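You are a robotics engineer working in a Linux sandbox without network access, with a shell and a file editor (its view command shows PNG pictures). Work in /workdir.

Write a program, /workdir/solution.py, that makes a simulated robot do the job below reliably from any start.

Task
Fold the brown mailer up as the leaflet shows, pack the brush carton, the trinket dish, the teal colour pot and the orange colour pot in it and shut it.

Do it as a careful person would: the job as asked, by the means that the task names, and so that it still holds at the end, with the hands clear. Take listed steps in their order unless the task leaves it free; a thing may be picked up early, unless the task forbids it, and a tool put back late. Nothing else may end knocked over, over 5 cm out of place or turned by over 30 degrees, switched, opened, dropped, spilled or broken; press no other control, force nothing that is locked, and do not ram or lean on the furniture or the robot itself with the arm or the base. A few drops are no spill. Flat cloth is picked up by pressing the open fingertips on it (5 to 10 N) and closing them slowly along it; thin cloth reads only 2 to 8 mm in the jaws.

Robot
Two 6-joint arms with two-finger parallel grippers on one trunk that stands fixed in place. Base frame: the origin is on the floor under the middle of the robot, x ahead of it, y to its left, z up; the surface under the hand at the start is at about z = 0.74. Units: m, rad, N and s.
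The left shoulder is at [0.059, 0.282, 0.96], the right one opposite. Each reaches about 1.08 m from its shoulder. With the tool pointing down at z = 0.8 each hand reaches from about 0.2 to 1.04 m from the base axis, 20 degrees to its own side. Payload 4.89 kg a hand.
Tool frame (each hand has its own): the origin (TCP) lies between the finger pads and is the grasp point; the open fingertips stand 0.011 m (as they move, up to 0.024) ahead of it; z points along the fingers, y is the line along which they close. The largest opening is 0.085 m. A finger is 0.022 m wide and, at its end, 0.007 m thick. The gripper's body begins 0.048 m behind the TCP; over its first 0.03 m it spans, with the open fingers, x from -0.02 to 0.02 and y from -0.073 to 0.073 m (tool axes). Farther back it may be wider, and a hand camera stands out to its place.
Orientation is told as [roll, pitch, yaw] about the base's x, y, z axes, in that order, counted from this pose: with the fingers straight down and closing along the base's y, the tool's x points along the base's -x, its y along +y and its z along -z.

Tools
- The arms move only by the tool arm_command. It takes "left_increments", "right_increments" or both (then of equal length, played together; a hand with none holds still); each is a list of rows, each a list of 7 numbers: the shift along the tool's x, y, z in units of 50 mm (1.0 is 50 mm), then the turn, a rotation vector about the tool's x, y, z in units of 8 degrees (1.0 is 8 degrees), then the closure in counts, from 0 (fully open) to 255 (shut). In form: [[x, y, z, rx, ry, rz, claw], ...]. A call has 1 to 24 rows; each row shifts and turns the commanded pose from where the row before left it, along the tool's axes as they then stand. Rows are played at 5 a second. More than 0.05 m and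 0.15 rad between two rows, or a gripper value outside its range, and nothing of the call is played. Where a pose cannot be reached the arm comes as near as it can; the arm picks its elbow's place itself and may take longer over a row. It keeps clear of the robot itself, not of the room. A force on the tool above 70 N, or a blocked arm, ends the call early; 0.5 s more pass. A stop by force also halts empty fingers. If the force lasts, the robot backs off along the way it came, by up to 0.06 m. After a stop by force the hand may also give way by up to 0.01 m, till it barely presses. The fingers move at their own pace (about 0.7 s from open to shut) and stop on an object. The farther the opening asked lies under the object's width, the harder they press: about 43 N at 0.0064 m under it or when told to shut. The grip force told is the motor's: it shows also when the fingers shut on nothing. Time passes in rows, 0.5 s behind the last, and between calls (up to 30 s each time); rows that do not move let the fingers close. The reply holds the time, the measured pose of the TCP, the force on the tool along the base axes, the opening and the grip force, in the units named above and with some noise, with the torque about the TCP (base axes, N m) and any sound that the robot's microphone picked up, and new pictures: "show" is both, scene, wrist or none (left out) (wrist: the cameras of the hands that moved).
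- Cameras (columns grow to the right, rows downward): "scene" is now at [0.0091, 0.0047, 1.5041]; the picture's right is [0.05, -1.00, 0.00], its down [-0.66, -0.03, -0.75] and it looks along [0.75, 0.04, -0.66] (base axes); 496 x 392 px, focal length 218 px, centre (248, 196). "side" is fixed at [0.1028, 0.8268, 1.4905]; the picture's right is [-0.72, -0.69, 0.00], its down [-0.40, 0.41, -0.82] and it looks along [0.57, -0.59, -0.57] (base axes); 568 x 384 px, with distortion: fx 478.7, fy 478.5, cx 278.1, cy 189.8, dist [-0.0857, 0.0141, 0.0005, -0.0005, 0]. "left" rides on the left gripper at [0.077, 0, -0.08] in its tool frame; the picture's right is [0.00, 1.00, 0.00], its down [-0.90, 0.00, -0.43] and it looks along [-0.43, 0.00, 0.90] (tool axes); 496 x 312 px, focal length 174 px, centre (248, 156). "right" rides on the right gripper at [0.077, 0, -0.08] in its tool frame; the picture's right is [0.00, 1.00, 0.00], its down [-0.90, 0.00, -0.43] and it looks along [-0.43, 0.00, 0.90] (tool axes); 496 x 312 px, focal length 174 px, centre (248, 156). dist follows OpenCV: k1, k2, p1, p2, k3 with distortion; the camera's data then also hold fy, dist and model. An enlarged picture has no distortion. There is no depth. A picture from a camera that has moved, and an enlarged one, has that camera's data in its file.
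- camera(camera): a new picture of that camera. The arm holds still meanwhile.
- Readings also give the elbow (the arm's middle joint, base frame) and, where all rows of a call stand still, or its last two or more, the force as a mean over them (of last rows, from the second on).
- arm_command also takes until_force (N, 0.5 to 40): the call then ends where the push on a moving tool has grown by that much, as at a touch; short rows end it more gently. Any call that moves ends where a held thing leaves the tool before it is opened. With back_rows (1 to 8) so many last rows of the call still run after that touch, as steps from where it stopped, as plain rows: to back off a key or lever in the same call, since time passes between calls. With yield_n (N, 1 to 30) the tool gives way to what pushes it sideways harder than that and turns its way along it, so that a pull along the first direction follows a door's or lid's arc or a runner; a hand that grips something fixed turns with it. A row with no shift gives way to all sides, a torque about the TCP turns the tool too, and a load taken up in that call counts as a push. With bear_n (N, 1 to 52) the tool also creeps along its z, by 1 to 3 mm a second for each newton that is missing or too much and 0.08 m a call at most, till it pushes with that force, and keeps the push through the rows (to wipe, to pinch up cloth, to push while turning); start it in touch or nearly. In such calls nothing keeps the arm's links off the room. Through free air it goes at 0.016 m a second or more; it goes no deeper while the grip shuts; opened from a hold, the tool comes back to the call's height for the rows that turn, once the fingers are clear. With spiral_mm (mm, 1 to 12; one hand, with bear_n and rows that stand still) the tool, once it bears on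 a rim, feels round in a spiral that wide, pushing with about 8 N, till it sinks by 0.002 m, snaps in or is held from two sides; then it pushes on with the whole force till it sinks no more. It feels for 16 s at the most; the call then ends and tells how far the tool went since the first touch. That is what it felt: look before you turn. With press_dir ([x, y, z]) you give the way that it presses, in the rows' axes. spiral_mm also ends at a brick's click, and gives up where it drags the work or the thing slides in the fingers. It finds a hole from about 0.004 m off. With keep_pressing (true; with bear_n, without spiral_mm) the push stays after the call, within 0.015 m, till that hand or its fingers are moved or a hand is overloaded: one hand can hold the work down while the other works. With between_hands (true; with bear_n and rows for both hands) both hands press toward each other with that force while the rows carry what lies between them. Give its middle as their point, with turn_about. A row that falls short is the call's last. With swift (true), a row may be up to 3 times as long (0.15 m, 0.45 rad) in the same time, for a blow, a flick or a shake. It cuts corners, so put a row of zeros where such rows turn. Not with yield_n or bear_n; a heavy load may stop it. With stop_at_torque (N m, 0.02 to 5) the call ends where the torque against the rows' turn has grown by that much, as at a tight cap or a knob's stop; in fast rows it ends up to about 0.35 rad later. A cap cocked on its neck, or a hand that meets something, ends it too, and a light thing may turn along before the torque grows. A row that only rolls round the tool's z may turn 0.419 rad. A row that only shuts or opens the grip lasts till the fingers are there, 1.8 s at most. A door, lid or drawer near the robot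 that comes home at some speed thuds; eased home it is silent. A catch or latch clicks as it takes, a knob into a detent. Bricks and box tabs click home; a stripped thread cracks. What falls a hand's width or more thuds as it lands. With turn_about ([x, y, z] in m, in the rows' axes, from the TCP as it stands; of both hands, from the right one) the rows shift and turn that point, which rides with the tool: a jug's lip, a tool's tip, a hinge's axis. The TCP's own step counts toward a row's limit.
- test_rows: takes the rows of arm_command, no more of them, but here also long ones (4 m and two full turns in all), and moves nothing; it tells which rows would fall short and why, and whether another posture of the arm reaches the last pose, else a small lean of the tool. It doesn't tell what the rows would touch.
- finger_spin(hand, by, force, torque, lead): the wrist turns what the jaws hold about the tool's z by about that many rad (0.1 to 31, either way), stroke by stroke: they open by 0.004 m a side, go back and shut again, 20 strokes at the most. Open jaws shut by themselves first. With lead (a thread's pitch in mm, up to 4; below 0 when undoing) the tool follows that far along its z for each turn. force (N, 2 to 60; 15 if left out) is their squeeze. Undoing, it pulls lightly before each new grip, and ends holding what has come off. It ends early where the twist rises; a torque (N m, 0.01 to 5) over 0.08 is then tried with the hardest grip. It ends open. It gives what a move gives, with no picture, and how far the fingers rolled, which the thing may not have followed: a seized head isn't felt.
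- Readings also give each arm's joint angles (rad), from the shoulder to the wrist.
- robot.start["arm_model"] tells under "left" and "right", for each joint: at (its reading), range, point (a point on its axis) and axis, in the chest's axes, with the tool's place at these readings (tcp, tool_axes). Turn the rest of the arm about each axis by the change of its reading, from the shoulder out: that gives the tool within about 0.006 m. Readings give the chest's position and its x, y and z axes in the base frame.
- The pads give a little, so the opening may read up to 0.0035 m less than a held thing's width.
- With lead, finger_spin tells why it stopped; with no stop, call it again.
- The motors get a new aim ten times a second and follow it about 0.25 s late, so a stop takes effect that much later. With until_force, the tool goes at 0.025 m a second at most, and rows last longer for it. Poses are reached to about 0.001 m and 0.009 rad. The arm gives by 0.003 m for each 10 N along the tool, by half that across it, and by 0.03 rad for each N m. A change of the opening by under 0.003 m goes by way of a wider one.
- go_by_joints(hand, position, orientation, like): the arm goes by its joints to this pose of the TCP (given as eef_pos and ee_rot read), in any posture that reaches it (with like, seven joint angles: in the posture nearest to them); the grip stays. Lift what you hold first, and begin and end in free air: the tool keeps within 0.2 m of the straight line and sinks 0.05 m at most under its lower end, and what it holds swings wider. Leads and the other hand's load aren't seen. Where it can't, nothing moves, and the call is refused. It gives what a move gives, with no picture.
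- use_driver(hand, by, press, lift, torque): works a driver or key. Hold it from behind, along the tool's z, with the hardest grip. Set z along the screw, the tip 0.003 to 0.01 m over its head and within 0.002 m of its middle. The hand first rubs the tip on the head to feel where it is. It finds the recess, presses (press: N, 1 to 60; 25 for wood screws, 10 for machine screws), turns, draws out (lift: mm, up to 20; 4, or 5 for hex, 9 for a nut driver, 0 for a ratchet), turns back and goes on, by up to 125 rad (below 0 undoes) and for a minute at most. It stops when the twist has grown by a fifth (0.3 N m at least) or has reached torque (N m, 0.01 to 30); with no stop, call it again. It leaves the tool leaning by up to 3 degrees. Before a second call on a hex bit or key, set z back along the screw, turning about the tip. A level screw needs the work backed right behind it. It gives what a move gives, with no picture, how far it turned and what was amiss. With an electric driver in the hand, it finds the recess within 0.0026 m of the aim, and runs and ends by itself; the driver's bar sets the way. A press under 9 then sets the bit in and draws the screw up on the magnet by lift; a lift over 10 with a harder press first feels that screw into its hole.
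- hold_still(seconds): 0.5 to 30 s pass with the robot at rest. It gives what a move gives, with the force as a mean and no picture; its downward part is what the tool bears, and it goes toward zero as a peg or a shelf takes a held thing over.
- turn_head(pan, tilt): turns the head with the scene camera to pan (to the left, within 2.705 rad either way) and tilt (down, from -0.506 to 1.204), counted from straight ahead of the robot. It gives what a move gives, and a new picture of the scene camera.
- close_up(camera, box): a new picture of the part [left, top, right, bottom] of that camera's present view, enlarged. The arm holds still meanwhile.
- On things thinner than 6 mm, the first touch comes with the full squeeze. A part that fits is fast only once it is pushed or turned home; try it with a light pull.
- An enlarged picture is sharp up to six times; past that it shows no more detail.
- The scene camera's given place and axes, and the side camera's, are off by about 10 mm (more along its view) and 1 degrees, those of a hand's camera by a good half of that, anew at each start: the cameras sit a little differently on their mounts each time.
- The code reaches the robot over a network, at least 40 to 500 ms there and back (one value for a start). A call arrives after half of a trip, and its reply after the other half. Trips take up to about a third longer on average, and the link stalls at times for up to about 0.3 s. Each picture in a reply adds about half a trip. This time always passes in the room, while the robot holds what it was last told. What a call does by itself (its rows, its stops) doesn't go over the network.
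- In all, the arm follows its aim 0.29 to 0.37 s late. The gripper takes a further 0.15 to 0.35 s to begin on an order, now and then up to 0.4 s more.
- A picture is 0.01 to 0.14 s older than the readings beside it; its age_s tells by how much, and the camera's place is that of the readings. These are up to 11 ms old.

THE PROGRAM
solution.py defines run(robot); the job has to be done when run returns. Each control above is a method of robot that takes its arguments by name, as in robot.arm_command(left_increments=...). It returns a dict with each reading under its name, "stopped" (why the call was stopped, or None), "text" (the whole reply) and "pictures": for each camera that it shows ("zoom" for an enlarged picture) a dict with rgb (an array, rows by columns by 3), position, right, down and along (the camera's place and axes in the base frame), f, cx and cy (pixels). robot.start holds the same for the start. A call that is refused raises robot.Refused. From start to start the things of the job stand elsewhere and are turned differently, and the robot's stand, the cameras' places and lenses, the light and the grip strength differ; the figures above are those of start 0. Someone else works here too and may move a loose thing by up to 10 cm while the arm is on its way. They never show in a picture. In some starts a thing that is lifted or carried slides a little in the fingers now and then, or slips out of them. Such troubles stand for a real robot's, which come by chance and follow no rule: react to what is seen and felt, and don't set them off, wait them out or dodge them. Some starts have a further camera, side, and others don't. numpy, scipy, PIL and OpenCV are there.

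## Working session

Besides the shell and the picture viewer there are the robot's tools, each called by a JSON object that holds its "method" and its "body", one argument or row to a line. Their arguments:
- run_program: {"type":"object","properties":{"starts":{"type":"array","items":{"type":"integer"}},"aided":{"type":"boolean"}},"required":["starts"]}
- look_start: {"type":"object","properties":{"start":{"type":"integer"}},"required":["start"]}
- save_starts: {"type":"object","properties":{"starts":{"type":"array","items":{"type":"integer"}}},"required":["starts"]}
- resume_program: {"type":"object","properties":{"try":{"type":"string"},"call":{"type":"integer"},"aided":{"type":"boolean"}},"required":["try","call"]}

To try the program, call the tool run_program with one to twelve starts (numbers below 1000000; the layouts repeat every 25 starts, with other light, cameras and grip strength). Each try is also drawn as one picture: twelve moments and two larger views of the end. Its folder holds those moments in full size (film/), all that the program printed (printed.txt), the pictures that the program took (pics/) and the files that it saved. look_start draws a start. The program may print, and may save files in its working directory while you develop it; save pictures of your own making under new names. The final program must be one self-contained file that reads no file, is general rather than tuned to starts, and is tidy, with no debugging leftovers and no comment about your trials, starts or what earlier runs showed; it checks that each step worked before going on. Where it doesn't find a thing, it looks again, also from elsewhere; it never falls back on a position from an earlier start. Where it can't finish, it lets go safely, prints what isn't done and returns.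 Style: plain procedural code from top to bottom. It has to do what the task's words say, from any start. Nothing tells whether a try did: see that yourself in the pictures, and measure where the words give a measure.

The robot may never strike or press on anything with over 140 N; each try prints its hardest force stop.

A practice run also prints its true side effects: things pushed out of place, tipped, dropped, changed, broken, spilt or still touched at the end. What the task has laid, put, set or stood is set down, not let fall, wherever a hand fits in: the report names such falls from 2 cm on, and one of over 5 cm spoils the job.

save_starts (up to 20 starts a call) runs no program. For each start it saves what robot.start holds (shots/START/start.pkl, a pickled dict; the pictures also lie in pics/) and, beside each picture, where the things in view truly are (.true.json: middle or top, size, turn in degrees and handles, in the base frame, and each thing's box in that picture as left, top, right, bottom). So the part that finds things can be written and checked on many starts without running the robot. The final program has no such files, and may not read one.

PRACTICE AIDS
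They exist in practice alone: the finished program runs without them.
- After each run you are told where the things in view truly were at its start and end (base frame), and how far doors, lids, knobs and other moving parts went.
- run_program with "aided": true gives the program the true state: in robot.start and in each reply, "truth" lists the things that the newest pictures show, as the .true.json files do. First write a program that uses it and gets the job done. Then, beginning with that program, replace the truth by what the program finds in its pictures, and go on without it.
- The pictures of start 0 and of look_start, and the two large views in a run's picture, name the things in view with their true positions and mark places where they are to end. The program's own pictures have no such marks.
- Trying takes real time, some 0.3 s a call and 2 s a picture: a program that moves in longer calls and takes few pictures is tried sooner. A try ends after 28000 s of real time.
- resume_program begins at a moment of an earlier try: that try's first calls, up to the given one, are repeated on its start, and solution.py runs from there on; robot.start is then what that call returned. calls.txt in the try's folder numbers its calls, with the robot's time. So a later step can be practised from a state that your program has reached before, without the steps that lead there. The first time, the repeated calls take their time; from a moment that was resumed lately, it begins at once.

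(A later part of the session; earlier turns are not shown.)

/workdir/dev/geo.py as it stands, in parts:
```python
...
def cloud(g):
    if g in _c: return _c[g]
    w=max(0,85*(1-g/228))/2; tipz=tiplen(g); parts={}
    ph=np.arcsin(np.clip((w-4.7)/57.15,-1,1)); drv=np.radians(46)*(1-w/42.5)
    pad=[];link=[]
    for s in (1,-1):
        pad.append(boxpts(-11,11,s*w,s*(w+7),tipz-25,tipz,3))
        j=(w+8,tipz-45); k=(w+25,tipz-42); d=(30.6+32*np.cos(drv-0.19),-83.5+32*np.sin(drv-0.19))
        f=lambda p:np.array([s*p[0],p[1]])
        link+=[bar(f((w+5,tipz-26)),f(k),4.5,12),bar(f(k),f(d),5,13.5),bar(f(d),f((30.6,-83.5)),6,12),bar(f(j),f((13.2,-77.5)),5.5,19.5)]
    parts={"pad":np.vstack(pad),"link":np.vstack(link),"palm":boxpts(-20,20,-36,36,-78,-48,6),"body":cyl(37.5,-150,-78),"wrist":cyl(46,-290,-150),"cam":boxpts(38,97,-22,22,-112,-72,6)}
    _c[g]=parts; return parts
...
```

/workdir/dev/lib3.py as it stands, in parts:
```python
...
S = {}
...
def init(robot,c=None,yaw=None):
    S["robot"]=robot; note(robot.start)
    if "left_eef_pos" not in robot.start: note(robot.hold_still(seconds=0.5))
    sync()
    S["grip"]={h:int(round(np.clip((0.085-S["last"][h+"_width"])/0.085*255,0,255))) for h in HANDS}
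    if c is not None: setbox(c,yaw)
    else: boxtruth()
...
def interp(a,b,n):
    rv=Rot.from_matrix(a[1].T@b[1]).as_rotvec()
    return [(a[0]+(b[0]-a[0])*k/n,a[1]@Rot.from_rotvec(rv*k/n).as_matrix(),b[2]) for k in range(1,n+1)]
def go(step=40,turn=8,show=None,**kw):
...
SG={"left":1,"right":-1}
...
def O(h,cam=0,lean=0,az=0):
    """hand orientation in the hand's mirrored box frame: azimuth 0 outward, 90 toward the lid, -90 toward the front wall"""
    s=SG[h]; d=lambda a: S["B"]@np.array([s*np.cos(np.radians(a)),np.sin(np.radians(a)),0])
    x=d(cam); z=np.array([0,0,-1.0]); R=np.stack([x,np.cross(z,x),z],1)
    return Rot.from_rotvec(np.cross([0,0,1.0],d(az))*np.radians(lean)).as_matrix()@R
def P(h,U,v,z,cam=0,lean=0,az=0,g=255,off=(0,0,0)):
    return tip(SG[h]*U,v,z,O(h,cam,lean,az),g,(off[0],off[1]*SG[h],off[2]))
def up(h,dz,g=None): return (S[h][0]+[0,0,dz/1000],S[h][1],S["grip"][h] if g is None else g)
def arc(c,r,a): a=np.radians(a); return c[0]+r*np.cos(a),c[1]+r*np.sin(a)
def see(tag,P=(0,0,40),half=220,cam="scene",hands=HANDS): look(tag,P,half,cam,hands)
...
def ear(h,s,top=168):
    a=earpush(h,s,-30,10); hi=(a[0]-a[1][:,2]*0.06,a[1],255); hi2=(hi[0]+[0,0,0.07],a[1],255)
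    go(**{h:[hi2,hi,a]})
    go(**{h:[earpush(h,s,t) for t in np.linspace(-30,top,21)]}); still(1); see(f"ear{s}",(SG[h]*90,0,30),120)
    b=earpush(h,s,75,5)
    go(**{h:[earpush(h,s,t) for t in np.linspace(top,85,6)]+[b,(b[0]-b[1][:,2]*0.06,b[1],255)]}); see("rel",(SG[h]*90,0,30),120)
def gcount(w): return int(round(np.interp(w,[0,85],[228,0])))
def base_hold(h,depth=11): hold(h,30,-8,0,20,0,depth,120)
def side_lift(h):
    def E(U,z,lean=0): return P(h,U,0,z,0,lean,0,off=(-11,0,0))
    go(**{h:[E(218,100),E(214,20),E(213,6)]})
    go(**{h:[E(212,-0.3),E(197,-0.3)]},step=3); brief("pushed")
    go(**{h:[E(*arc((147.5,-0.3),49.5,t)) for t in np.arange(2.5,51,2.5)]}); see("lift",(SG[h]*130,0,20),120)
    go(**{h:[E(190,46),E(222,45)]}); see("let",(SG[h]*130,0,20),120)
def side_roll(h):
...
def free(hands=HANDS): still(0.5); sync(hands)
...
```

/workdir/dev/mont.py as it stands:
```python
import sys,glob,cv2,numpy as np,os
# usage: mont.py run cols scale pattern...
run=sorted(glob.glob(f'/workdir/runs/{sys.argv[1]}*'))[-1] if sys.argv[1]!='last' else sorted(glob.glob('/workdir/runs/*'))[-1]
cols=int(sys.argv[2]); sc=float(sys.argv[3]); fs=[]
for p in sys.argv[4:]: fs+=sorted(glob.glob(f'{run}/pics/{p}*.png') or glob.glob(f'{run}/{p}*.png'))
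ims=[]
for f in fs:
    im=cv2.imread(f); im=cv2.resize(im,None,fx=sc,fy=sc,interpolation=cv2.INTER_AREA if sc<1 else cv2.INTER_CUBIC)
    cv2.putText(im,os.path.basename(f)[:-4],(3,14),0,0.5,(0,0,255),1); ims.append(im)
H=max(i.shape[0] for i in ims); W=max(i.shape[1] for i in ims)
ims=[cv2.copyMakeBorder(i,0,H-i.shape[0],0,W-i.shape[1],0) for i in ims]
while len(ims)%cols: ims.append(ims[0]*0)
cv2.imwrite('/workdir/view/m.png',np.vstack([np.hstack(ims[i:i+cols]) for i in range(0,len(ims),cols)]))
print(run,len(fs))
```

```bash
cd /workdir; sed -i 's/def base_hold(h,depth=11): hold(h,30,-8,0,20,0,depth,120)/def base_hold(h,depth=10): hold(h,25,-2,-45,15,-20,depth,130)/' dev/lib3.py
cat dev/lib3.py - > solution.py <<'EOF'
def run(robot):
    init(robot,(0.701,0.001),-89.3); h="right"
    ear(h,1); go(right=up(h,60)); ear(h,-1); h="left"
    go(left=[up(h,40),P(h,230,100,120,-90,40,10)],right=up("right",80)); free(); base_hold("right")
    ear(h,1); go(left=up(h,60)); ear(h,-1); go(left=up(h,60)); see("ears")
    side_lift(h); side_roll(h); robot.camera(camera="side")
EOF
```

```text
(no output)
```

{"method": "resume_program", "body": {
  "try": "021_start0",
  "call": 52,
  "aided": true
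}}

```text
start 0: the program ran to its end; ended at 217 s after 61 calls; force stops 1, the hardest at 70 N; side effects: kit box is still touched; picture: runs/022_start0/film.png
truly, at the start (base frame, m): brown mailer middle [0.752, 0.048, 0.741], turned -94.0 degrees; brush carton middle [0.725, 0.344, 0.749], turned -128.0 degrees; brown mailer inside top [0.756, 0.048, 0.742], turned -94.0 degrees; trinket dish middle [0.946, 0.316, 0.75], turned -110.0 degrees; colour pot middle [0.817, -0.344, 0.75], turned -179.0 degrees; colour pot middle [0.821, -0.221, 0.75], turned -159.0 degrees; brown mailer left inner wall middle [0.764, 0.224, 0.741], turned to 0.0 degrees (shut 90.0, open 0.0); brown mailer left wall top middle [0.762, 0.195, 0.741], turned to 0.0 degrees (shut 90.0, open 0.0); brown mailer left front ear middle [0.679, 0.167, 0.741], turned to -0.0 degrees (shut 90.0, open 0.0); brown mailer left outer wall middle [0.76, 0.166, 0.741], turned to -0.0 degrees (shut 90.0, open 0.0); brass thumb nut middle [0.83, 0.415, 0.746], turned -90.0 degrees; brown mailer left back ear middle [0.841, 0.155, 0.741], turned to 0.0 degrees (shut 90.0, open 0.0); letter d block middle [0.68, 0.505, 0.76], turned 94.0 degrees; letter a block middle [0.74, 0.505, 0.76], turned -85.0 degrees; brown mailer right inner wall middle [0.739, -0.128, 0.741], turned to 0.0 degrees (shut 90.0, open 0.0); brown mailer right wall top middle [0.741, -0.099, 0.741], turned to 0.0 degrees (shut 90.0, open 0.0)
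truly, at the end (base frame, m): brown mailer middle [0.703, 0.002, 0.741], turned -89.0 degrees; brush carton middle [0.725, 0.344, 0.749], turned -128.0 degrees; brown mailer inside top [0.707, 0.002, 0.742], turned -89.0 degrees; trinket dish middle [0.946, 0.316, 0.75], turned -110.0 degrees; brown mailer right front ear middle [0.671, -0.086, 0.768], turned to 92.5 degrees (shut 90.0, open 0.0); brown mailer front wall middle [0.645, 0.001, 0.768], turned to 86.1 degrees (shut 90.0, open 0.0); brown mailer left inner wall middle [0.701, 0.103, 0.8], turned to 75.7 degrees (shut 90.0, open 0.0); brown mailer right back ear middle [0.738, -0.085, 0.768], turned to 91.7 degrees (shut 90.0, open 0.0); brown mailer left lid wing middle [0.766, 0.105, 0.852], turned to 0.9 degrees (shut 90.0, open 0.0); brown mailer back wall middle [0.761, 0.003, 0.768], turned to 84.9 degrees (shut 90.0, open 0.0); brown mailer left wall top middle [0.701, 0.127, 0.786], turned to 26.6 degrees (shut 90.0, open 0.0); brown mailer right outer wall middle [0.704, -0.116, 0.741], turned to 0.2 degrees (shut 90.0, open 0.0); brown mailer left front ear middle [0.668, 0.09, 0.768], turned to 89.1 degrees (shut 90.0, open 0.0); brown mailer left back ear middle [0.735, 0.092, 0.768], turned to 87.8 degrees (shut 90.0, open 0.0); brown mailer left outer wall middle [0.701, 0.11, 0.762], turned to 51.6 degrees (shut 90.0, open 0.0); brown mailer lid middle [0.768, 0.003, 0.85], turned to 0.4 degrees (shut 90.0, open 0.0)
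truly, parts that move: brown mailer left inner wall turns from 90 (shut) to 0 (open) degrees: 0 at the start, 0 to 137.9 on the way, 75.7 at the end; brown mailer left wall top turns from 90 (shut) to 0 (open) degrees: 0 at the start, -0.3 to 52.8 on the way, 26.6 at the end; brown mailer left front ear turns from 90 (shut) to 0 (open) degrees: -0 at the start, -51.1 to 170.8 on the way, 89.1 at the end; brown mailer left outer wall turns from 90 (shut) to 0 (open) degrees: -0 at the start, -0.2 to 90.7 on the way, 51.6 at the end; brown mailer left back ear turns from 90 (shut) to 0 (open) degrees: 0 at the start, -38.7 to 164.4 on the way, 87.8 at the end; brown mailer right inner wall turns from 90 (shut) to 0 (open) degrees: 0 at the start, 0 to 0.3 on the way, 0.2 at the end; brown mailer right wall top turns from 90 (shut) to 0 (open) degrees: 0 at the start, 0 to 0.8 on the way, 0.7 at the end; brown mailer front wall turns from 90 (shut) to 0 (open) degrees: 84 at the start, 55.2 to 158.5 on the way, 86.1 at the end
 L[-56.8 -39.7  12.9] f[ 0.2  0.4 -0.2] R[24.7 -1.8  3.9] f[ 1.1 -4.8 21.9] B=84 F=86 Lbe=92 Lfe=171 Lid=1 Lwt=1 Rbe=92 Rfe=93 box[-1.  1.  1.] 0 tilt0
rel t177.4 L[-147.7  -29.3   58.2] f[ 0.2 -0.1 -0.9] R[24.6 -1.7  3.9] f[ 2.1 -3.1 20.7] B=84 F=86 Lbe=92 Lfe=95 Lwt=1 Rbe=92 Rfe=93 box[-1.  1.  1.] 0 tilt0
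ears t178.8 L[-147.8  -28.5  118. ] f[0.3 0.2 0.1] R[24.6 -1.7  3.9] f[ 1.6 -3.4 21.8] B=84 F=86 Lbe=92 Lfe=95 Lid=1 Lwg=1 Rbe=92 Rfe=93 Rwt=1 box[-1.  1.  1.] 0 tilt0
pushed t185.8 L[-211.8   -0.9    0.4] f[-12.    1.1  -0.7] R[25.6 -1.4  4. ] f[ 4.3 -4.1 21.5] B=84 F=86 Lid=1 Liw=1 Rbe=92 Rfe=93 Rwt=1 box[1. 1. 1.] 0 tilt0
lift t190.6 L[-191.6   -0.6   40.8] f[-5.1 -1.6  5.3] R[25.7 -1.3  3.9] f[ 3.9 -3.6 22. ] B=84 F=86 Lbe=92 Lid=1 Liw=44 Lwt=9 Rbe=92 Rfe=93 box[1. 1. 1.] 0 tilt0
let t192.2 L[-231.4   -0.7   44.8] f[-0.4 -0.4  0.5] R[25.7 -1.3  3.9] f[ 4.  -3.9 22.1] B=84 F=86 Lfe=95 Lid=1 Liw=19 Rbe=92 Rfe=93 Rwt=1 box[1. 1. 1.] 0 tilt0
up t200.1 L[-112.3   -1.1   83.7] f[-0.8 -0.3  0.4] R[26.1 -1.1  3.9] f[ 4.9 -2.9 21.7] B=84 F=86 Lbe=92 Lfe=95 Liw=39 Low=68 Lwg=1 Lwt=10 Rbe=92 Rfe=93 box[2. 2. 1.] 0 tilt0
160 t202.6 L[-76.7  -1.   62.1] f[0.6 1.1 2.6] R[26.  -1.   3.9] f[ 4.1 -3.1 22.9] B=84 F=86 Lbe=93 Lfe=95 Liw=55 Low=91 Lwg=1 Lwt=15 Rbe=92 Rfe=93 box[2. 2. 1.] 0 tilt0
flat t203.8 L[-76.5  -0.7  52.9] f[0.1 0.4 2.1] R[26.  -1.   3.9] f[ 3.3 -2.2 21.6] B=84 F=86 Lbe=92 Lfe=95 Liw=77 Low=90 Lwg=1 Lwt=14 Rbe=92 Rfe=93 box[2. 2. 1.] 0 tilt0
down t206.3 L[-76.5  -1.1  31.7] f[0.6 0.3 0.5] R[25.9 -1.   3.9] f[ 3.9 -3.  21. ] B=84 F=86 Lbe=90 Lfe=93 Liw=120 Low=87 Lwt=10 Rbe=92 Rfe=93 box[2. 2. 1.] 0 tilt0
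down2 t208.4 L[-82.5  -1.8  17. ] f[1.4 0.6 0.8] R[25.9 -1.   4. ] f[ 3.8 -3.  21.5] B=85 F=86 Lbe=90 Lfe=90 Liw=138 Low=90 Lwt=21 Rbe=92 Rfe=93 box[2. 2. 1.] 0 tilt0
near t210.8 L[-87.   -1.1  13.6] f[ 1.4 -0.7  1.3] R[25.7 -0.9  4. ] f[ 3.7 -2.  21.6] B=85 F=86 Lbe=90 Lfe=90 Liw=132 Low=90 Lwt=38 Rbe=92 Rfe=93 box[2. 2. 1.] 0 tilt0
  stopped stopped in row 1 (right hand): the force on the tool passed its limit at 70 N (the readings are from after the stop); the commanded pose is now the measured one
width 0.006
pinch t213.5 L[-87.5  -1.3  12.4] f[-0.3  0.1  0.5] R[26.1 -0.7  4.6] f[-0.1 -0.1  2.7] B=85 F=86 Lbe=90 Lfe=90 Liw=127 Low=90 Lwt=53 Rbe=92 Rfe=93 box[1. 2. 1.] 0 tilt0
off t216.8 L[-89.7  -0.3 101.8] f[-0.  -0.4  0.1] R[26.2 -0.9  4.5] f[ 0.8 -0.3  2.5] B=85 F=86 Lbe=88 Lfe=89 Liw=76 Lwg=1 Lwt=27 Rbe=92 Rfe=92 box[-1.  2.  1.] 0 tilt0
```

```bash
cd /workdir; tail -22 runs/022_start0/calls.txt | cut -c1-80; python3 dev/mont.py last 3 0.9 $(ls runs/022_start0/pics | grep zoom.png | tail -6 | sed 's/.png//')
```

```text
92 192.2 s arm_command
93 192.4 s close_up
94 196.3 s arm_command
95 200.1 s arm_command
96 200.3 s close_up
97 202.6 s arm_command
98 202.8 s close_up
99 203.8 s arm_command
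100 204.0 s close_up
101 206.3 s arm_command
102 206.5 s close_up
103 208.4 s arm_command
104 208.7 s close_up
105 210.8 s arm_command
106 211.0 s close_up
107 212.3 s arm_command
108 213.5 s hold_still
109 213.7 s close_up
110 215.4 s arm_command
111 216.8 s arm_command
112 216.9 s close_up
113 217.2 s camera
/workdir/runs/022_start0 6
```

View /workdir/view/m.png

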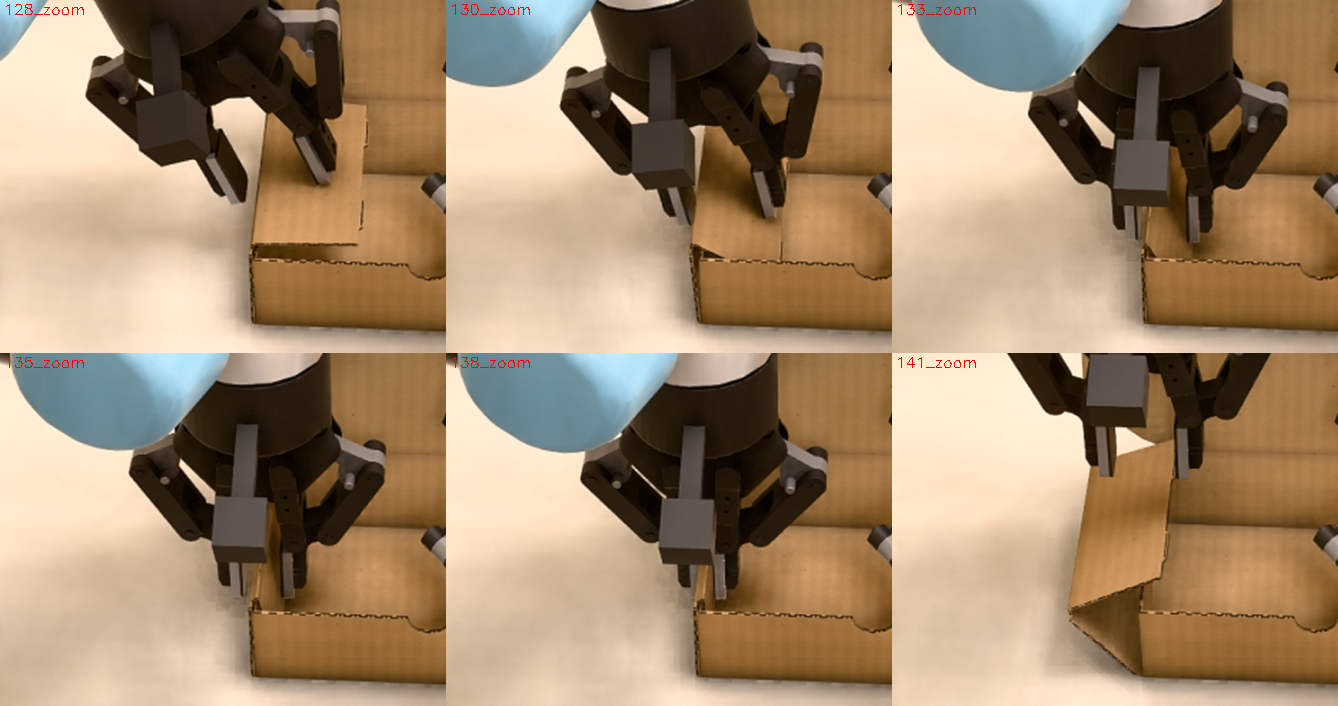

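```bash
cd /workdir; sed -i 's/"cam":boxpts(38,97,-22,22,-112,-72,6)/"cam":boxpts(45,95,-15,15,-112,-74,6)/' dev/geo.py
cat dev/lib3.py - > solution.py <<'EOF'
def run(robot):
    init(robot,(0.7025,0.000),-89.3); h="left"; c=(-90,0,40)
    go(right=up("right",100)); free()
    go(left=P(h,88.5,0,20,-90,0,0,gcount(12)),step=2); see("near",c,120,hands=[h])
    go(left=P(h,88.5,0,20,-90,0,0,255)); print("width",S["last"][h+"_width"]); see("pinch",c,120,hands=[h])
    for z in (16,12,8,4):
        go(left=P(h,88.5,0,z,-90,0,0,255),step=2); print("width",S["last"][h+"_width"]); see("drag",c,120,hands=[h])
    go(**{h:[P(h,88.5,0,12,-90,0,0,gcount(25))]}); go(**{h:up(h,90)}); see("off",c,120)
EOF
```

```text
(no output)
```

{"method": "resume_program", "body": {
  "try": "022_start0",
  "call": 103,
  "aided": true
}}

```text
start 0: the program ran to its end; ended at 228 s after 18 calls; force stops 0; side effects: kit box left side is still touched; kit box left inner is still touched; picture: runs/023_start0/film.png
truly, at the start (base frame, m): brown mailer middle [0.752, 0.048, 0.741], turned -94.0 degrees; brush carton middle [0.725, 0.344, 0.749], turned -128.0 degrees; brown mailer inside top [0.756, 0.048, 0.742], turned -94.0 degrees; trinket dish middle [0.946, 0.316, 0.75], turned -110.0 degrees; colour pot middle [0.817, -0.344, 0.75], turned -179.0 degrees; colour pot middle [0.821, -0.221, 0.75], turned -159.0 degrees; brown mailer left inner wall middle [0.764, 0.224, 0.741], turned to 0.0 degrees (shut 90.0, open 0.0); brown mailer left wall top middle [0.762, 0.195, 0.741], turned to 0.0 degrees (shut 90.0, open 0.0); brown mailer left front ear middle [0.679, 0.167, 0.741], turned to -0.0 degrees (shut 90.0, open 0.0); brown mailer left outer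 wall middle [0.76, 0.166, 0.741], turned to -0.0 degrees (shut 90.0, open 0.0); brass thumb nut middle [0.83, 0.415, 0.746], turned -90.0 degrees; brown mailer left back ear middle [0.841, 0.155, 0.741], turned to 0.0 degrees (shut 90.0, open 0.0); letter d block middle [0.68, 0.505, 0.76], turned 94.0 degrees; letter a block middle [0.74, 0.505, 0.76], turned -85.0 degrees; brown mailer right inner wall middle [0.739, -0.128, 0.741], turned to 0.0 degrees (shut 90.0, open 0.0); brown mailer right wall top middle [0.741, -0.099, 0.741], turned to 0.0 degrees (shut 90.0, open 0.0)
truly, at the end (base frame, m): brown mailer middle [0.703, 0.013, 0.824], turned -89.0 degrees; brush carton middle [0.725, 0.344, 0.749], turned -128.0 degrees; brown mailer inside top [0.707, 0.013, 0.824], turned -89.0 degrees; trinket dish middle [0.946, 0.316, 0.75], turned -110.0 degrees; colour pot middle [0.817, -0.344, 0.75], turned -179.0 degrees; colour pot middle [0.821, -0.221, 0.75], turned -159.0 degrees; brown mailer left inner wall middle [0.705, 0.085, 0.866], turned to 111.4 degrees (shut 90.0, open 0.0); brown mailer left outer wall middle [0.704, 0.102, 0.859], turned to 88.0 degrees (shut 90.0, open 0.0); brown mailer left wall top middle [0.706, 0.099, 0.888], turned to 37.0 degrees (shut 90.0, open 0.0); brown mailer left front ear middle [0.671, 0.099, 0.861], turned to 89.3 degrees (shut 90.0, open 0.0); brown mailer left back ear middle [0.738, 0.1, 0.857], turned to 89.2 degrees (shut 90.0, open 0.0); brown mailer right front ear middle [0.672, -0.077, 0.845], turned to 92.3 degrees (shut 90.0, open 0.0); brown mailer front wall middle [0.647, 0.01, 0.854], turned to 86.1 degrees (shut 90.0, open 0.0); brown mailer right back ear middle [0.74, -0.076, 0.841], turned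 to 91.5 degrees (shut 90.0, open 0.0); brown mailer back wall middle [0.763, 0.012, 0.847], turned to 84.9 degrees (shut 90.0, open 0.0); brown mailer right outer wall middle [0.704, -0.104, 0.813], turned to 0.4 degrees (shut 90.0, open 0.0)
truly, parts that move: brown mailer left inner wall turns from 90 (shut) to 0 (open) degrees: 0 at the start, 0 to 137.9 on the way, 111.4 at the end; brown mailer left wall top turns from 90 (shut) to 0 (open) degrees: 0 at the start, -0.3 to 55.3 on the way, 37 at the end; brown mailer left front ear turns from 90 (shut) to 0 (open) degrees: -0 at the start, -25.3 to 170.8 on the way, 89.3 at the end; brown mailer left outer wall turns from 90 (shut) to 0 (open) degrees: -0 at the start, -0.2 to 90.7 on the way, 88 at the end; brown mailer left back ear turns from 90 (shut) to 0 (open) degrees: 0 at the start, -17.9 to 164.4 on the way, 89.2 at the end; brown mailer right inner wall turns from 90 (shut) to 0 (open) degrees: 0 at the start, 0 to 0.3 on the way, 0.2 at the end; brown mailer right wall top turns from 90 (shut) to 0 (open) degrees: 0 at the start, 0 to 0.8 on the way, 0.7 at the end; brown mailer left lid wing turns from 90 (shut) to 0 (open) degrees: 0.9 at the start, 0.9 to 0.9 on the way, 0.9 at the end
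near t212.7 L[-88.6   0.1  19.4] f[-0.5  0.5  0.3] B=85 F=86 Lbe=90 Lfe=90 Lid=1 Liw=134 Low=90 Lwg=1 Lwt=29 box[-5.   2.6  3. ] 0 tilt1
width 0.0064
pinch t219.0 L[-88.6  -0.   19.4] f[ 0.7 -0.  -0.4] F=86 Lbe=90 Lfe=90 Lid=1 Liw=125 Low=90 Lwg=1 Lwt=54 Rfe=92 box[0.  2.5 4. ] 0 tilt0
width 0.0064
drag t220.4 L[-88.6  -0.1  16. ] f[ 0.5 -0.   0.6] B=85 F=86 Lbe=90 Lfe=90 Lid=1 Liw=125 Low=90 Lwg=1 Lwt=55 box[0.  2.5 1. ] 0 tilt0
width 0.0064
drag t221.9 L[-88.6  -0.1  15.6] f[-1.5 -1.7  8.1] B=85 F=86 Lbe=90 Lfe=90 Lid=1 Liw=124 Low=90 Lwg=1 Lwt=55 box[0.  2.5 1. ] 0 tilt0
width 0.0064
drag t223.3 L[-88.3   0.8  12.7] f[-0.9 -1.7 10.9] B=85 F=86 Lbe=90 Lfe=90 Lid=1 Liw=124 Low=90 Lwg=1 Lwt=55 box[0.  2.5 1. ] 0 tilt0
width 0.0064
drag t224.7 L[-88.    0.9   9.2] f[-1.  -1.6 11.9] B=85 F=86 Lbe=90 Lfe=90 Lid=1 Liw=124 Low=90 Lwg=1 Lwt=55 box[0.  2.5 1. ] 0 tilt0
off t228.0 L[-88.1  -0.3 101.4] f[-0.1 -0.2 -0.5] R[23.  -3.7 92.6] f[-1.  -0.8 -0.7] B=85 F=86 Lbe=89 Lfe=89 Liw=111 Low=88 Lwt=37 Rbe=92 Rfe=92 box[-13.    0.7  84. ] 0 tilt6
```

```bash
cd /workdir; cat dev/lib3.py - > solution.py <<'EOF'
def run(robot):
    init(robot,(0.7045,0.000),-89.3); h="left"; c=(-90,0,40)
    go(left=P(h,88.5,0,20,-90,0,0,255)); 
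    go(left=P(h,88.5,0,16,-90,0,0,gcount(10)))
    go(left=P(h,88.5,20,24,-90,40,-90,gcount(10)),turn=5); print("width",S["last"][h+"_width"]); see("tilted",c,120,hands=[h])
    for z in (19,16,13,10,7,4):
        go(left=P(h,88.5,20,z,-90,40,-90,gcount(10)),step=2); print("width",S["last"][h+"_width"]); see("press",c,120,hands=[h])
    go(left=P(h,88.5,20,7,-90,40,-90,255)); print("width",S["last"][h+"_width"]); see("pinch",c,120,hands=[h])
    go(**{h:[P(h,88.5,20,20,-90,40,-90,gcount(50))]}); see("off",c,120)
EOF
tail -19 runs/023_start0/calls.txt | head -7
```

```text
103 208.4 s arm_command
104 209.9 s arm_command
105 211.1 s hold_still
106 212.7 s arm_command
107 212.9 s camera
108 213.1 s close_up
109 219.0 s arm_command
```

{"method": "resume_program", "body": {
  "try": "023_start0",
  "call": 106,
  "aided": true
}}

```text
start 0: the program ran to its end; ended at 232 s after 21 calls; force stops 0; side effects: kit box left inner is still touched; kit box left roll is still touched; picture: runs/024_start0/film.png
truly, at the start (base frame, m): brown mailer middle [0.752, 0.048, 0.741], turned -94.0 degrees; brush carton middle [0.725, 0.344, 0.749], turned -128.0 degrees; brown mailer inside top [0.756, 0.048, 0.742], turned -94.0 degrees; trinket dish middle [0.946, 0.316, 0.75], turned -110.0 degrees; colour pot middle [0.817, -0.344, 0.75], turned -179.0 degrees; colour pot middle [0.821, -0.221, 0.75], turned -159.0 degrees; brown mailer left inner wall middle [0.764, 0.224, 0.741], turned to 0.0 degrees (shut 90.0, open 0.0); brown mailer left wall top middle [0.762, 0.195, 0.741], turned to 0.0 degrees (shut 90.0, open 0.0); brown mailer left front ear middle [0.679, 0.167, 0.741], turned to -0.0 degrees (shut 90.0, open 0.0); brown mailer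 left outer wall middle [0.76, 0.166, 0.741], turned to -0.0 degrees (shut 90.0, open 0.0); brass thumb nut middle [0.83, 0.415, 0.746], turned -90.0 degrees; brown mailer left back ear middle [0.841, 0.155, 0.741], turned to 0.0 degrees (shut 90.0, open 0.0); letter d block middle [0.68, 0.505, 0.76], turned 94.0 degrees; letter a block middle [0.74, 0.505, 0.76], turned -85.0 degrees; brown mailer right inner wall middle [0.739, -0.128, 0.741], turned to 0.0 degrees (shut 90.0, open 0.0); brown mailer right wall top middle [0.741, -0.099, 0.741], turned to 0.0 degrees (shut 90.0, open 0.0)
truly, at the end (base frame, m): brown mailer middle [0.726, 0.013, 0.741], turned -88.0 degrees; brush carton middle [0.725, 0.344, 0.749], turned -128.0 degrees; brown mailer inside top [0.73, 0.013, 0.742], turned -88.0 degrees; trinket dish middle [0.946, 0.316, 0.75], turned -110.0 degrees; colour pot middle [0.817, -0.344, 0.75], turned -179.0 degrees; colour pot middle [0.821, -0.221, 0.75], turned -159.0 degrees; brown mailer left inner wall middle [0.724, 0.085, 0.785], turned to 97.9 degrees (shut 90.0, open 0.0); brown mailer left outer wall middle [0.723, 0.107, 0.768], turned to 83.9 degrees (shut 90.0, open 0.0); brown mailer left front ear middle [0.689, 0.101, 0.768], turned to 89.0 degrees (shut 90.0, open 0.0); brown mailer left wall top middle [0.723, 0.108, 0.797], turned to 30.8 degrees (shut 90.0, open 0.0); brown mailer front wall middle [0.668, 0.011, 0.768], turned to 85.4 degrees (shut 90.0, open 0.0); brown mailer right front ear middle [0.695, -0.075, 0.768], turned to 92.3 degrees (shut 90.0, open 0.0); brown mailer lid middle [0.791, 0.015, 0.85], turned to 0.4 degrees (shut 90.0, open 0.0); brown mailer back wall middle [0.784, 0.015, 0.768], turned to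 85.0 degrees (shut 90.0, open 0.0); brown mailer left lid wing middle [0.787, 0.117, 0.852], turned to 0.9 degrees (shut 90.0, open 0.0); brown mailer right lid wing middle [0.794, -0.088, 0.852], turned to 0.1 degrees (shut 90.0, open 0.0)
truly, parts that move: brown mailer left inner wall turns from 90 (shut) to 0 (open) degrees: 0 at the start, 0 to 137.9 on the way, 97.9 at the end; brown mailer left wall top turns from 90 (shut) to 0 (open) degrees: 0 at the start, 0 to 53.7 on the way, 30.8 at the end; brown mailer left front ear turns from 90 (shut) to 0 (open) degrees: -0 at the start, -0 to 90.2 on the way, 89 at the end; brown mailer left outer wall turns from 90 (shut) to 0 (open) degrees: -0 at the start, -0 to 90.5 on the way, 83.9 at the end; brown mailer left back ear turns from 90 (shut) to 0 (open) degrees: 0 at the start, 0 to 90 on the way, 88.7 at the end; brown mailer right inner wall turns from 90 (shut) to 0 (open) degrees: 0 at the start, 0 to 0 on the way, 0 at the end; brown mailer right wall top turns from 90 (shut) to 0 (open) degrees: 0 at the start, 0 to 0 on the way, 0 at the end; brown mailer front wall turns from 90 (shut) to 0 (open) degrees: 86 at the start, 85.4 to 86.1 on the way, 85.4 at the end
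width 0.0182
tilted t218.5 L[-88.6  19.7  24.7] f[-0.7  0.1  0.2] B=85 F=86 Lbe=90 Lfe=90 Lid=1 Liw=125 Low=90 Lwg=1 Lwt=37 Rfe=92 box[-4.8 16.6  1. ] -2 tilt0
width 0.0182
press t220.4 L[-88.6  19.8  19.5] f[-0.4  1.   1. ] B=85 F=86 Lbe=90 Lfe=90 Lid=1 Liw=126 Low=90 Lwg=1 Lwt=38 Rfe=92 box[-5.8 16.6  1. ] -2 tilt0
width 0.0182
press t221.9 L[-87.9  19.5  16.7] f[-0.2 -0.2  0.6] B=85 F=86 Lbe=90 Lfe=90 Lid=1 Liw=127 Low=90 Lwg=1 Lwt=38 Rfe=92 box[-4.8 16.6  1. ] -1 tilt0
width 0.0175
press t223.3 L[-88.   19.4  12.8] f[ 0.6 -0.6  0.8] B=85 F=86 Lbe=90 Lfe=90 Lid=1 Liw=128 Low=90 Lwt=38 Rfe=92 box[-4.8 16.6  1. ] -1 tilt0
width 0.0178
press t224.7 L[-87.9  19.4  11.1] f[-0.2  0.1  2.4] B=85 F=86 Lbe=90 Lfe=90 Lid=1 Liw=128 Low=90 Lwt=38 Rfe=92 box[-4.8 17.6  1. ] -1 tilt0
width 0.0178
press t226.2 L[-87.8  19.4  10.6] f[ 0.3 -0.1  8.4] B=85 F=86 Lbe=90 Lfe=90 Lid=1 Liw=128 Low=90 Lwt=38 Rfe=92 box[-4.8 17.6  1. ] -1 tilt0
width 0.0178
press t227.7 L[-88.1  19.3  10.6] f[-1.2 -0.8 11.9] B=85 F=86 Lbe=90 Lfe=90 Lid=1 Liw=127 Low=90 Lwt=38 Rfe=92 box[-4.8 17.6  1. ] -1 tilt0
width 0.0062
pinch t229.6 L[-88.6  19.5  10.3] f[ 0.7 -0.6  7.6] B=85 F=86 Lbe=90 Lfe=90 Lid=1 Liw=127 Low=90 Lwt=53 Rfe=92 box[ 0.2 16.5  2. ] -1 tilt0
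off t231.5 L[-87.8  19.2  20. ] f[-0.  -0.1  0.5] R[23.1 -5.7 92.4] f[-0.3  0.   0.4] B=85 F=85 Lbe=89 Lfe=89 Liw=98 Low=84 Lwg=1 Lwt=31 Rfe=92 box[-12.7  21.7   1. ] 1 tilt0
```

```bash
cd /workdir
cat >> dev/lib3.py <<'EOF'
def gcount(w): return int(round(255*(1-w/85)))
def side_raise(h):
    c=(SG[h]*110,0,40)
    def E(U,z,lean,v=-10): return P(h,U,v,z,0,lean,0,off=(-11,0,0))
    def C(U,z,lean): return P(h,U,-10,z,0,lean,0)
    go(**{h:[E(218,40,15),E(212,13,25),E(197,13,25)]})
    go(**{h:[E(*arc((90.8,1),np.interp(t,[10,40],[103,95]),t),np.interp(t,[10,60],[25,35])) for t in np.arange(10,91,8)]})
    go(**{h:[E(*arc((90,60),r,t),l) for t,r,l in ((105,33,35),(120,30,35),(135,26,35),(148,20,32))]}); see("over",c,120)
    go(**{h:[C(88,62,30)]},step=3); see("ridge",c,120)
    for z,l in ((58,30),(54,25),(51,15),(49,5),(46,0)):
        go(**{h:[C(88-(58-z)*np.tan(np.radians(l))*0.6,z,l)]},step=2,turn=4); see("press",c,120)
    go(**{h:[C(88,66,10),C(120,85,20),C(170,90,20)]},step=15); see("free",c,120)
EOF
cat dev/lib3.py - > solution.py <<'EOF'
def run(robot):
    init(robot,(0.702,0.000),-89.3); h="left"; c=(-90,0,40)
    side_raise(h)
EOF
```

```text
(no output)
```

{"method": "resume_program", "body": {
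  "try": "022_start0",
  "call": 92,
  "aided": true
}}

```text
start 0: the program ran to its end; ended at 212 s after 19 calls; force stops 0; side effects: kit box is still touched; picture: runs/025_start0/film.png
truly, at the start (base frame, m): brown mailer middle [0.752, 0.048, 0.741], turned -94.0 degrees; brush carton middle [0.725, 0.344, 0.749], turned -128.0 degrees; brown mailer inside top [0.756, 0.048, 0.742], turned -94.0 degrees; trinket dish middle [0.946, 0.316, 0.75], turned -110.0 degrees; colour pot middle [0.817, -0.344, 0.75], turned -179.0 degrees; colour pot middle [0.821, -0.221, 0.75], turned -159.0 degrees; brown mailer left inner wall middle [0.764, 0.224, 0.741], turned to 0.0 degrees (shut 90.0, open 0.0); brown mailer left wall top middle [0.762, 0.195, 0.741], turned to 0.0 degrees (shut 90.0, open 0.0); brown mailer left front ear middle [0.679, 0.167, 0.741], turned to -0.0 degrees (shut 90.0, open 0.0); brown mailer left outer wall middle [0.76, 0.166, 0.741], turned to -0.0 degrees (shut 90.0, open 0.0); brass thumb nut middle [0.83, 0.415, 0.746], turned -90.0 degrees; brown mailer left back ear middle [0.841, 0.155, 0.741], turned to 0.0 degrees (shut 90.0, open 0.0); letter d block middle [0.68, 0.505, 0.76], turned 94.0 degrees; letter a block middle [0.74, 0.505, 0.76], turned -85.0 degrees; brown mailer right inner wall middle [0.739, -0.128, 0.741], turned to 0.0 degrees (shut 90.0, open 0.0); brown mailer right wall top middle [0.741, -0.099, 0.741], turned to 0.0 degrees (shut 90.0, open 0.0)
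truly, at the end (base frame, m): brown mailer middle [0.703, 0.0, 0.741], turned -89.0 degrees; brush carton middle [0.725, 0.344, 0.749], turned -128.0 degrees; brown mailer inside top [0.707, 0.0, 0.742], turned -89.0 degrees; trinket dish middle [0.946, 0.316, 0.75], turned -110.0 degrees; brown mailer front wall middle [0.645, -0.001, 0.768], turned to 85.7 degrees (shut 90.0, open 0.0); brown mailer right front ear middle [0.67, -0.088, 0.768], turned to 92.7 degrees (shut 90.0, open 0.0); brown mailer right back ear middle [0.738, -0.087, 0.769], turned to 91.9 degrees (shut 90.0, open 0.0); brown mailer back wall middle [0.761, 0.001, 0.768], turned to 83.9 degrees (shut 90.0, open 0.0); brown mailer left inner wall middle [0.701, 0.111, 0.811], turned to 20.0 degrees (shut 90.0, open 0.0); brown mailer left wall top middle [0.701, 0.124, 0.785], turned to 47.3 degrees (shut 90.0, open 0.0); brown mailer right outer wall middle [0.704, -0.118, 0.741], turned to 0.1 degrees (shut 90.0, open 0.0); brown mailer left lid wing middle [0.768, 0.103, 0.851], turned to 0.9 degrees (shut 90.0, open 0.0); brown mailer lid middle [0.769, 0.001, 0.849], turned to 0.8 degrees (shut 90.0, open 0.0); brown mailer left outer wall middle [0.701, 0.108, 0.762], turned to 51.0 degrees (shut 90.0, open 0.0); brown mailer left front ear middle [0.668, 0.086, 0.768], turned to 95.1 degrees (shut 90.0, open 0.0); brown mailer left back ear middle [0.736, 0.089, 0.769], turned to 89.7 degrees (shut 90.0, open 0.0)
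truly, parts that move: brown mailer left inner wall turns from 90 (shut) to 0 (open) degrees: 0 at the start, 0 to 44.2 on the way, 20 at the end; brown mailer left wall top turns from 90 (shut) to 0 (open) degrees: 0 at the start, 0 to 87.4 on the way, 47.3 at the end; brown mailer left front ear turns from 90 (shut) to 0 (open) degrees: -0 at the start, -25.3 to 170.8 on the way, 95.1 at the end; brown mailer left outer wall turns from 90 (shut) to 0 (open) degrees: -0 at the start, -0.2 to 91.5 on the way, 51 at the end; brown mailer left back ear turns from 90 (shut) to 0 (open) degrees: 0 at the start, -17.9 to 164.4 on the way, 89.7 at the end; brown mailer right inner wall turns from 90 (shut) to 0 (open) degrees: 0 at the start, 0 to 0.3 on the way, 0.2 at the end; brown mailer right wall top turns from 90 (shut) to 0 (open) degrees: 0 at the start, 0 to 0.8 on the way, 0.7 at the end; brown mailer left lid wing turns from 90 (shut) to 0 (open) degrees: 0.9 at the start, 0.9 to 0.9 on the way, 0.9 at the end
over t198.6 L[-83.1 -10.2  65.5] f[-1.   0.7  2.6] R[24.9 -2.3  3.8] f[ 4.  -2.5 21.8] B=84 F=86 Lbe=93 Lfe=95 Liw=41 Low=91 Lwg=1 Lwt=13 Rbe=92 Rfe=93
ridge t200.3 L[-89.2 -10.3  62.8] f[-0.6  0.2  2.9] R[24.9 -2.3  3.8] f[ 3.2 -2.6 21.4] B=84 F=86 Lbe=94 Lfe=96 Liw=38 Low=91 Lwg=1 Lwt=12 Rbe=92 Rfe=93
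press t201.8 L[-89.3  -9.9  60.1] f[0.  1.8 4.9] R[24.9 -2.2  3.9] f[ 2.8 -1.9 21.1] B=84 F=86 Lbe=94 Lfe=96 Liw=44 Low=91 Lwg=1 Lwt=15 Rbe=92 Rfe=93
press t203.4 L[-87.6 -10.   59.4] f[-2.  -2.5 11.9] R[24.8 -2.2  3.9] f[ 2.7 -2.6 20.3] B=84 F=86 Lbe=101 Lfe=108 Liw=37 Low=92 Lwg=1 Lwt=28 Rbe=92 Rfe=93
press t205.1 L[-86.7  -9.9  58. ] f[ 0.1 -2.4 12.2] R[24.8 -2.2  3.9] f[ 2.3 -2.4 21. ] B=84 F=86 Lbe=92 Lfe=95 Liw=25 Low=91 Lwg=1 Lwt=55 Rbe=92 Rfe=93
press t206.8 L[-88.3  -9.6  56. ] f[-0.4 -1.5 14. ] R[24.8 -2.1  3.9] f[ 2.6 -1.6 20.5] B=84 F=86 Lbe=90 Lfe=95 Liw=21 Low=88 Lwg=1 Lwt=86 Rbe=92 Rfe=93
press t208.3 L[-88.2  -9.7  56. ] f[ 0.1 -3.6 19.4] R[24.8 -2.1  3.9] f[ 1.8 -2.1 20.2] B=84 F=86 Lbe=90 Lfe=95 Liw=20 Low=88 Lwg=1 Lwt=87 Rbe=92 Rfe=93
free t211.3 L[-170.8  -10.6   90.8] f[-0.4  0.3  0.3] R[24.7 -2.1  3.9] f[ 3.  -2.4 21.7] B=84 F=86 Lid=1 Liw=20 Low=51 Lwg=1 Lwt=47 Rbe=92 Rfe=93
```

```bash
cd /workdir; cat >> dev/lib3.py <<'EOF'
def side_close(h):
    c=(SG[h]*90,0,40); ys=np.sign(O(h,-90)[:,1]@S["B"][:,0])
    def F(U,z,lean,w,v=0): return P(h,U,v,z,-90,lean,0,gcount(w),off=(0,w/2*ys,0))
    go(**{h:[F(185,70,30,38),F(170,42,35,38)]})
    go(**{h:[F(92.5,45,35,38)]},step=10); see("in",c,120)
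    go(**{h:[F(92.5,38,25,36),F(92.5,28,12,32),F(92.3,20,0,24)]},step=4,turn=4); see("down",c,120)
    for w in (16,10,6,2):
        go(**{h:[F(min(92.3,88.5+w/2),14,0,w)]},step=3); print(S["last"][h+"_width"]); see("close",c,120)
    go(**{h:F(105,16,0,33)}); see("open",c,120); go(**{h:F(105,25,0,70)}); go(**{h:up(h,80)}); see("off",c,120)
EOF
cat dev/lib3.py - > solution.py <<'EOF'
def run(robot):
    init(robot,(0.7025,0.000),-89.3); h="left"; c=(-90,0,40)
    side_close(h)
EOF
tail -2 runs/025_start0/calls.txt
```

```text
110 211.3 s arm_command
111 211.5 s close_up
```

{"method": "resume_program", "body": {
  "try": "025_start0",
  "call": 110,
  "aided": true
}}

```text
start 0: the program ran to its end; ended at 238 s after 20 calls; force stops 0; side effects: kit box is still touched; picture: runs/026_start0/film.png
truly, at the start (base frame, m): brown mailer middle [0.752, 0.048, 0.741], turned -94.0 degrees; brush carton middle [0.725, 0.344, 0.749], turned -128.0 degrees; brown mailer inside top [0.756, 0.048, 0.742], turned -94.0 degrees; trinket dish middle [0.946, 0.316, 0.75], turned -110.0 degrees; colour pot middle [0.817, -0.344, 0.75], turned -179.0 degrees; colour pot middle [0.821, -0.221, 0.75], turned -159.0 degrees; brown mailer left inner wall middle [0.764, 0.224, 0.741], turned to 0.0 degrees (shut 90.0, open 0.0); brown mailer left wall top middle [0.762, 0.195, 0.741], turned to 0.0 degrees (shut 90.0, open 0.0); brown mailer left front ear middle [0.679, 0.167, 0.741], turned to -0.0 degrees (shut 90.0, open 0.0); brown mailer left outer wall middle [0.76, 0.166, 0.741], turned to -0.0 degrees (shut 90.0, open 0.0); brass thumb nut middle [0.83, 0.415, 0.746], turned -90.0 degrees; brown mailer left back ear middle [0.841, 0.155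, 0.741], turned to 0.0 degrees (shut 90.0, open 0.0); letter d block middle [0.68, 0.505, 0.76], turned 94.0 degrees; letter a block middle [0.74, 0.505, 0.76], turned -85.0 degrees; brown mailer right inner wall middle [0.739, -0.128, 0.741], turned to 0.0 degrees (shut 90.0, open 0.0); brown mailer right wall top middle [0.741, -0.099, 0.741], turned to 0.0 degrees (shut 90.0, open 0.0)
truly, at the end (base frame, m): brown mailer middle [0.703, -0.001, 0.741], turned -89.0 degrees; brush carton middle [0.725, 0.344, 0.749], turned -128.0 degrees; brown mailer inside top [0.707, -0.001, 0.742], turned -89.0 degrees; trinket dish middle [0.946, 0.316, 0.75], turned -110.0 degrees; brown mailer front wall middle [0.645, -0.002, 0.768], turned to 85.8 degrees (shut 90.0, open 0.0); brown mailer right front ear middle [0.672, -0.089, 0.768], turned to 92.5 degrees (shut 90.0, open 0.0); brown mailer left wall top middle [0.702, 0.088, 0.795], turned to 79.0 degrees (shut 90.0, open 0.0); brown mailer right back ear middle [0.739, -0.088, 0.768], turned to 91.7 degrees (shut 90.0, open 0.0); brown mailer left lid wing middle [0.765, 0.103, 0.852], turned to 0.9 degrees (shut 90.0, open 0.0); brown mailer back wall middle [0.761, 0.0, 0.768], turned to 85.7 degrees (shut 90.0, open 0.0); brown mailer left inner wall middle [0.702, 0.085, 0.769], turned to 100.1 degrees (shut 90.0, open 0.0); brown mailer right outer wall middle [0.706, -0.119, 0.741], turned to 0.2 degrees (shut 90.0, open 0.0); brown mailer left outer wall middle [0.702, 0.09, 0.768], turned to 89.5 degrees (shut 90.0, open 0.0); brown mailer lid middle [0.767, 0.001, 0.85], turned to 0.6 degrees (shut 90.0, open 0.0); brown mailer left back ear middle [0.735, 0.089, 0.768], turned to 89.5 degrees (shut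 90.0, open 0.0); brown mailer left front ear middle [0.668, 0.087, 0.768], turned to 89.5 degrees (shut 90.0, open 0.0)
truly, parts that move: brown mailer left inner wall turns from 90 (shut) to 0 (open) degrees: 0 at the start, 0 to 106.5 on the way, 100.1 at the end; brown mailer left wall top turns from 90 (shut) to 0 (open) degrees: 0 at the start, 0 to 95.5 on the way, 79 at the end; brown mailer left front ear turns from 90 (shut) to 0 (open) degrees: -0 at the start, -0 to 107.6 on the way, 89.5 at the end; brown mailer left outer wall turns from 90 (shut) to 0 (open) degrees: -0 at the start, -0 to 91.5 on the way, 89.5 at the end; brown mailer left back ear turns from 90 (shut) to 0 (open) degrees: 0 at the start, 0 to 101.2 on the way, 89.5 at the end; brown mailer right inner wall turns from 90 (shut) to 0 (open) degrees: 0 at the start, 0 to 0.2 on the way, 0.2 at the end; brown mailer right wall top turns from 90 (shut) to 0 (open) degrees: 0 at the start, 0 to 0 on the way, 0 at the end; brown mailer front wall turns from 90 (shut) to 0 (open) degrees: 85.8 at the start, 85.6 to 85.8 on the way, 85.8 at the end
in t217.2 L[-76.6   0.7  56.3] f[-0.1  0.7 -0.6] R[24.6 -2.5  3.9] f[ 3.1 -1.6 21.2] B=84 F=86 Lbe=90 Lfe=95 Lid=1 Liw=23 Low=89 Lwg=1 Lwt=51 Rbe=92 Rfe=93
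down t222.3 L[-80.9  -0.4  21.6] f[1.5 0.2 0.4] R[24.6 -2.4  3.9] f[ 1.8 -1.7 21.3] B=85 F=86 Lbe=89 Lfe=89 Lid=1 Liw=57 Low=89 Lwg=1 Lwt=96 Rbe=92 Rfe=93
  stopped stopped in row 3 (left hand): the held thing left the tool; the commanded pose is now the measured one
0.0169
close t226.1 L[-84.   -0.3  14.1] f[0.3 0.2 0.2] R[24.2 -2.6  4.7] f[-0.2  0.   2.1] B=86 F=86 Lbe=89 Lfe=89 Lid=1 Liw=74 Low=89 Lwg=1 Lwt=92 Rbe=92 Rfe=93
0.009
close t228.2 L[-88.3   0.3  14.9] f[-1.7  0.   2. ] R[24.6 -2.9  4.7] f[ 1.3 -1.   1.8] B=86 F=86 Lbe=90 Lfe=90 Lid=1 Liw=103 Low=90 Lwg=1 Lwt=73 Rbe=92 Rfe=92
0.0062
close t230.0 L[-89.1   0.2  14.6] f[-0.4  0.4  3.1] R[24.5 -2.9  4.7] f[0.1 0.5 1.2] B=86 F=86 Lbe=90 Lfe=90 Lid=1 Liw=106 Low=90 Lwg=1 Lwt=74 Rbe=92 Rfe=92
0.0062
close t231.8 L[-89.1   0.1  14.5] f[-0.6 -1.7  4.1] R[24.3 -2.8  4.8] f[ 0.2 -0.   1.6] B=86 F=86 Lbe=90 Lfe=90 Lid=1 Liw=106 Low=90 Lwg=1 Lwt=74 Rbe=92 Rfe=92
open t234.5 L[-89.1   0.   16. ] f[ 0.4 -0.4 -0.4] R[24.4 -2.9  4.7] f[-0.  -0.6  2.2] B=86 F=86 Lbe=90 Lfe=90 Lid=1 Liw=101 Low=90 Lwg=1 Lwt=78 Rbe=92 Rfe=92
off t237.6 L[-71.3   1.2 104.5] f[ 0.3  0.1 -0.4] R[24.4 -2.9  4.7] f[ 0.5 -0.6  2. ] B=86 F=86 Lbe=90 Lfe=90 Lid=1 Liw=100 Low=90 Lwg=1 Lwt=79 Rbe=92 Rfe=92
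```

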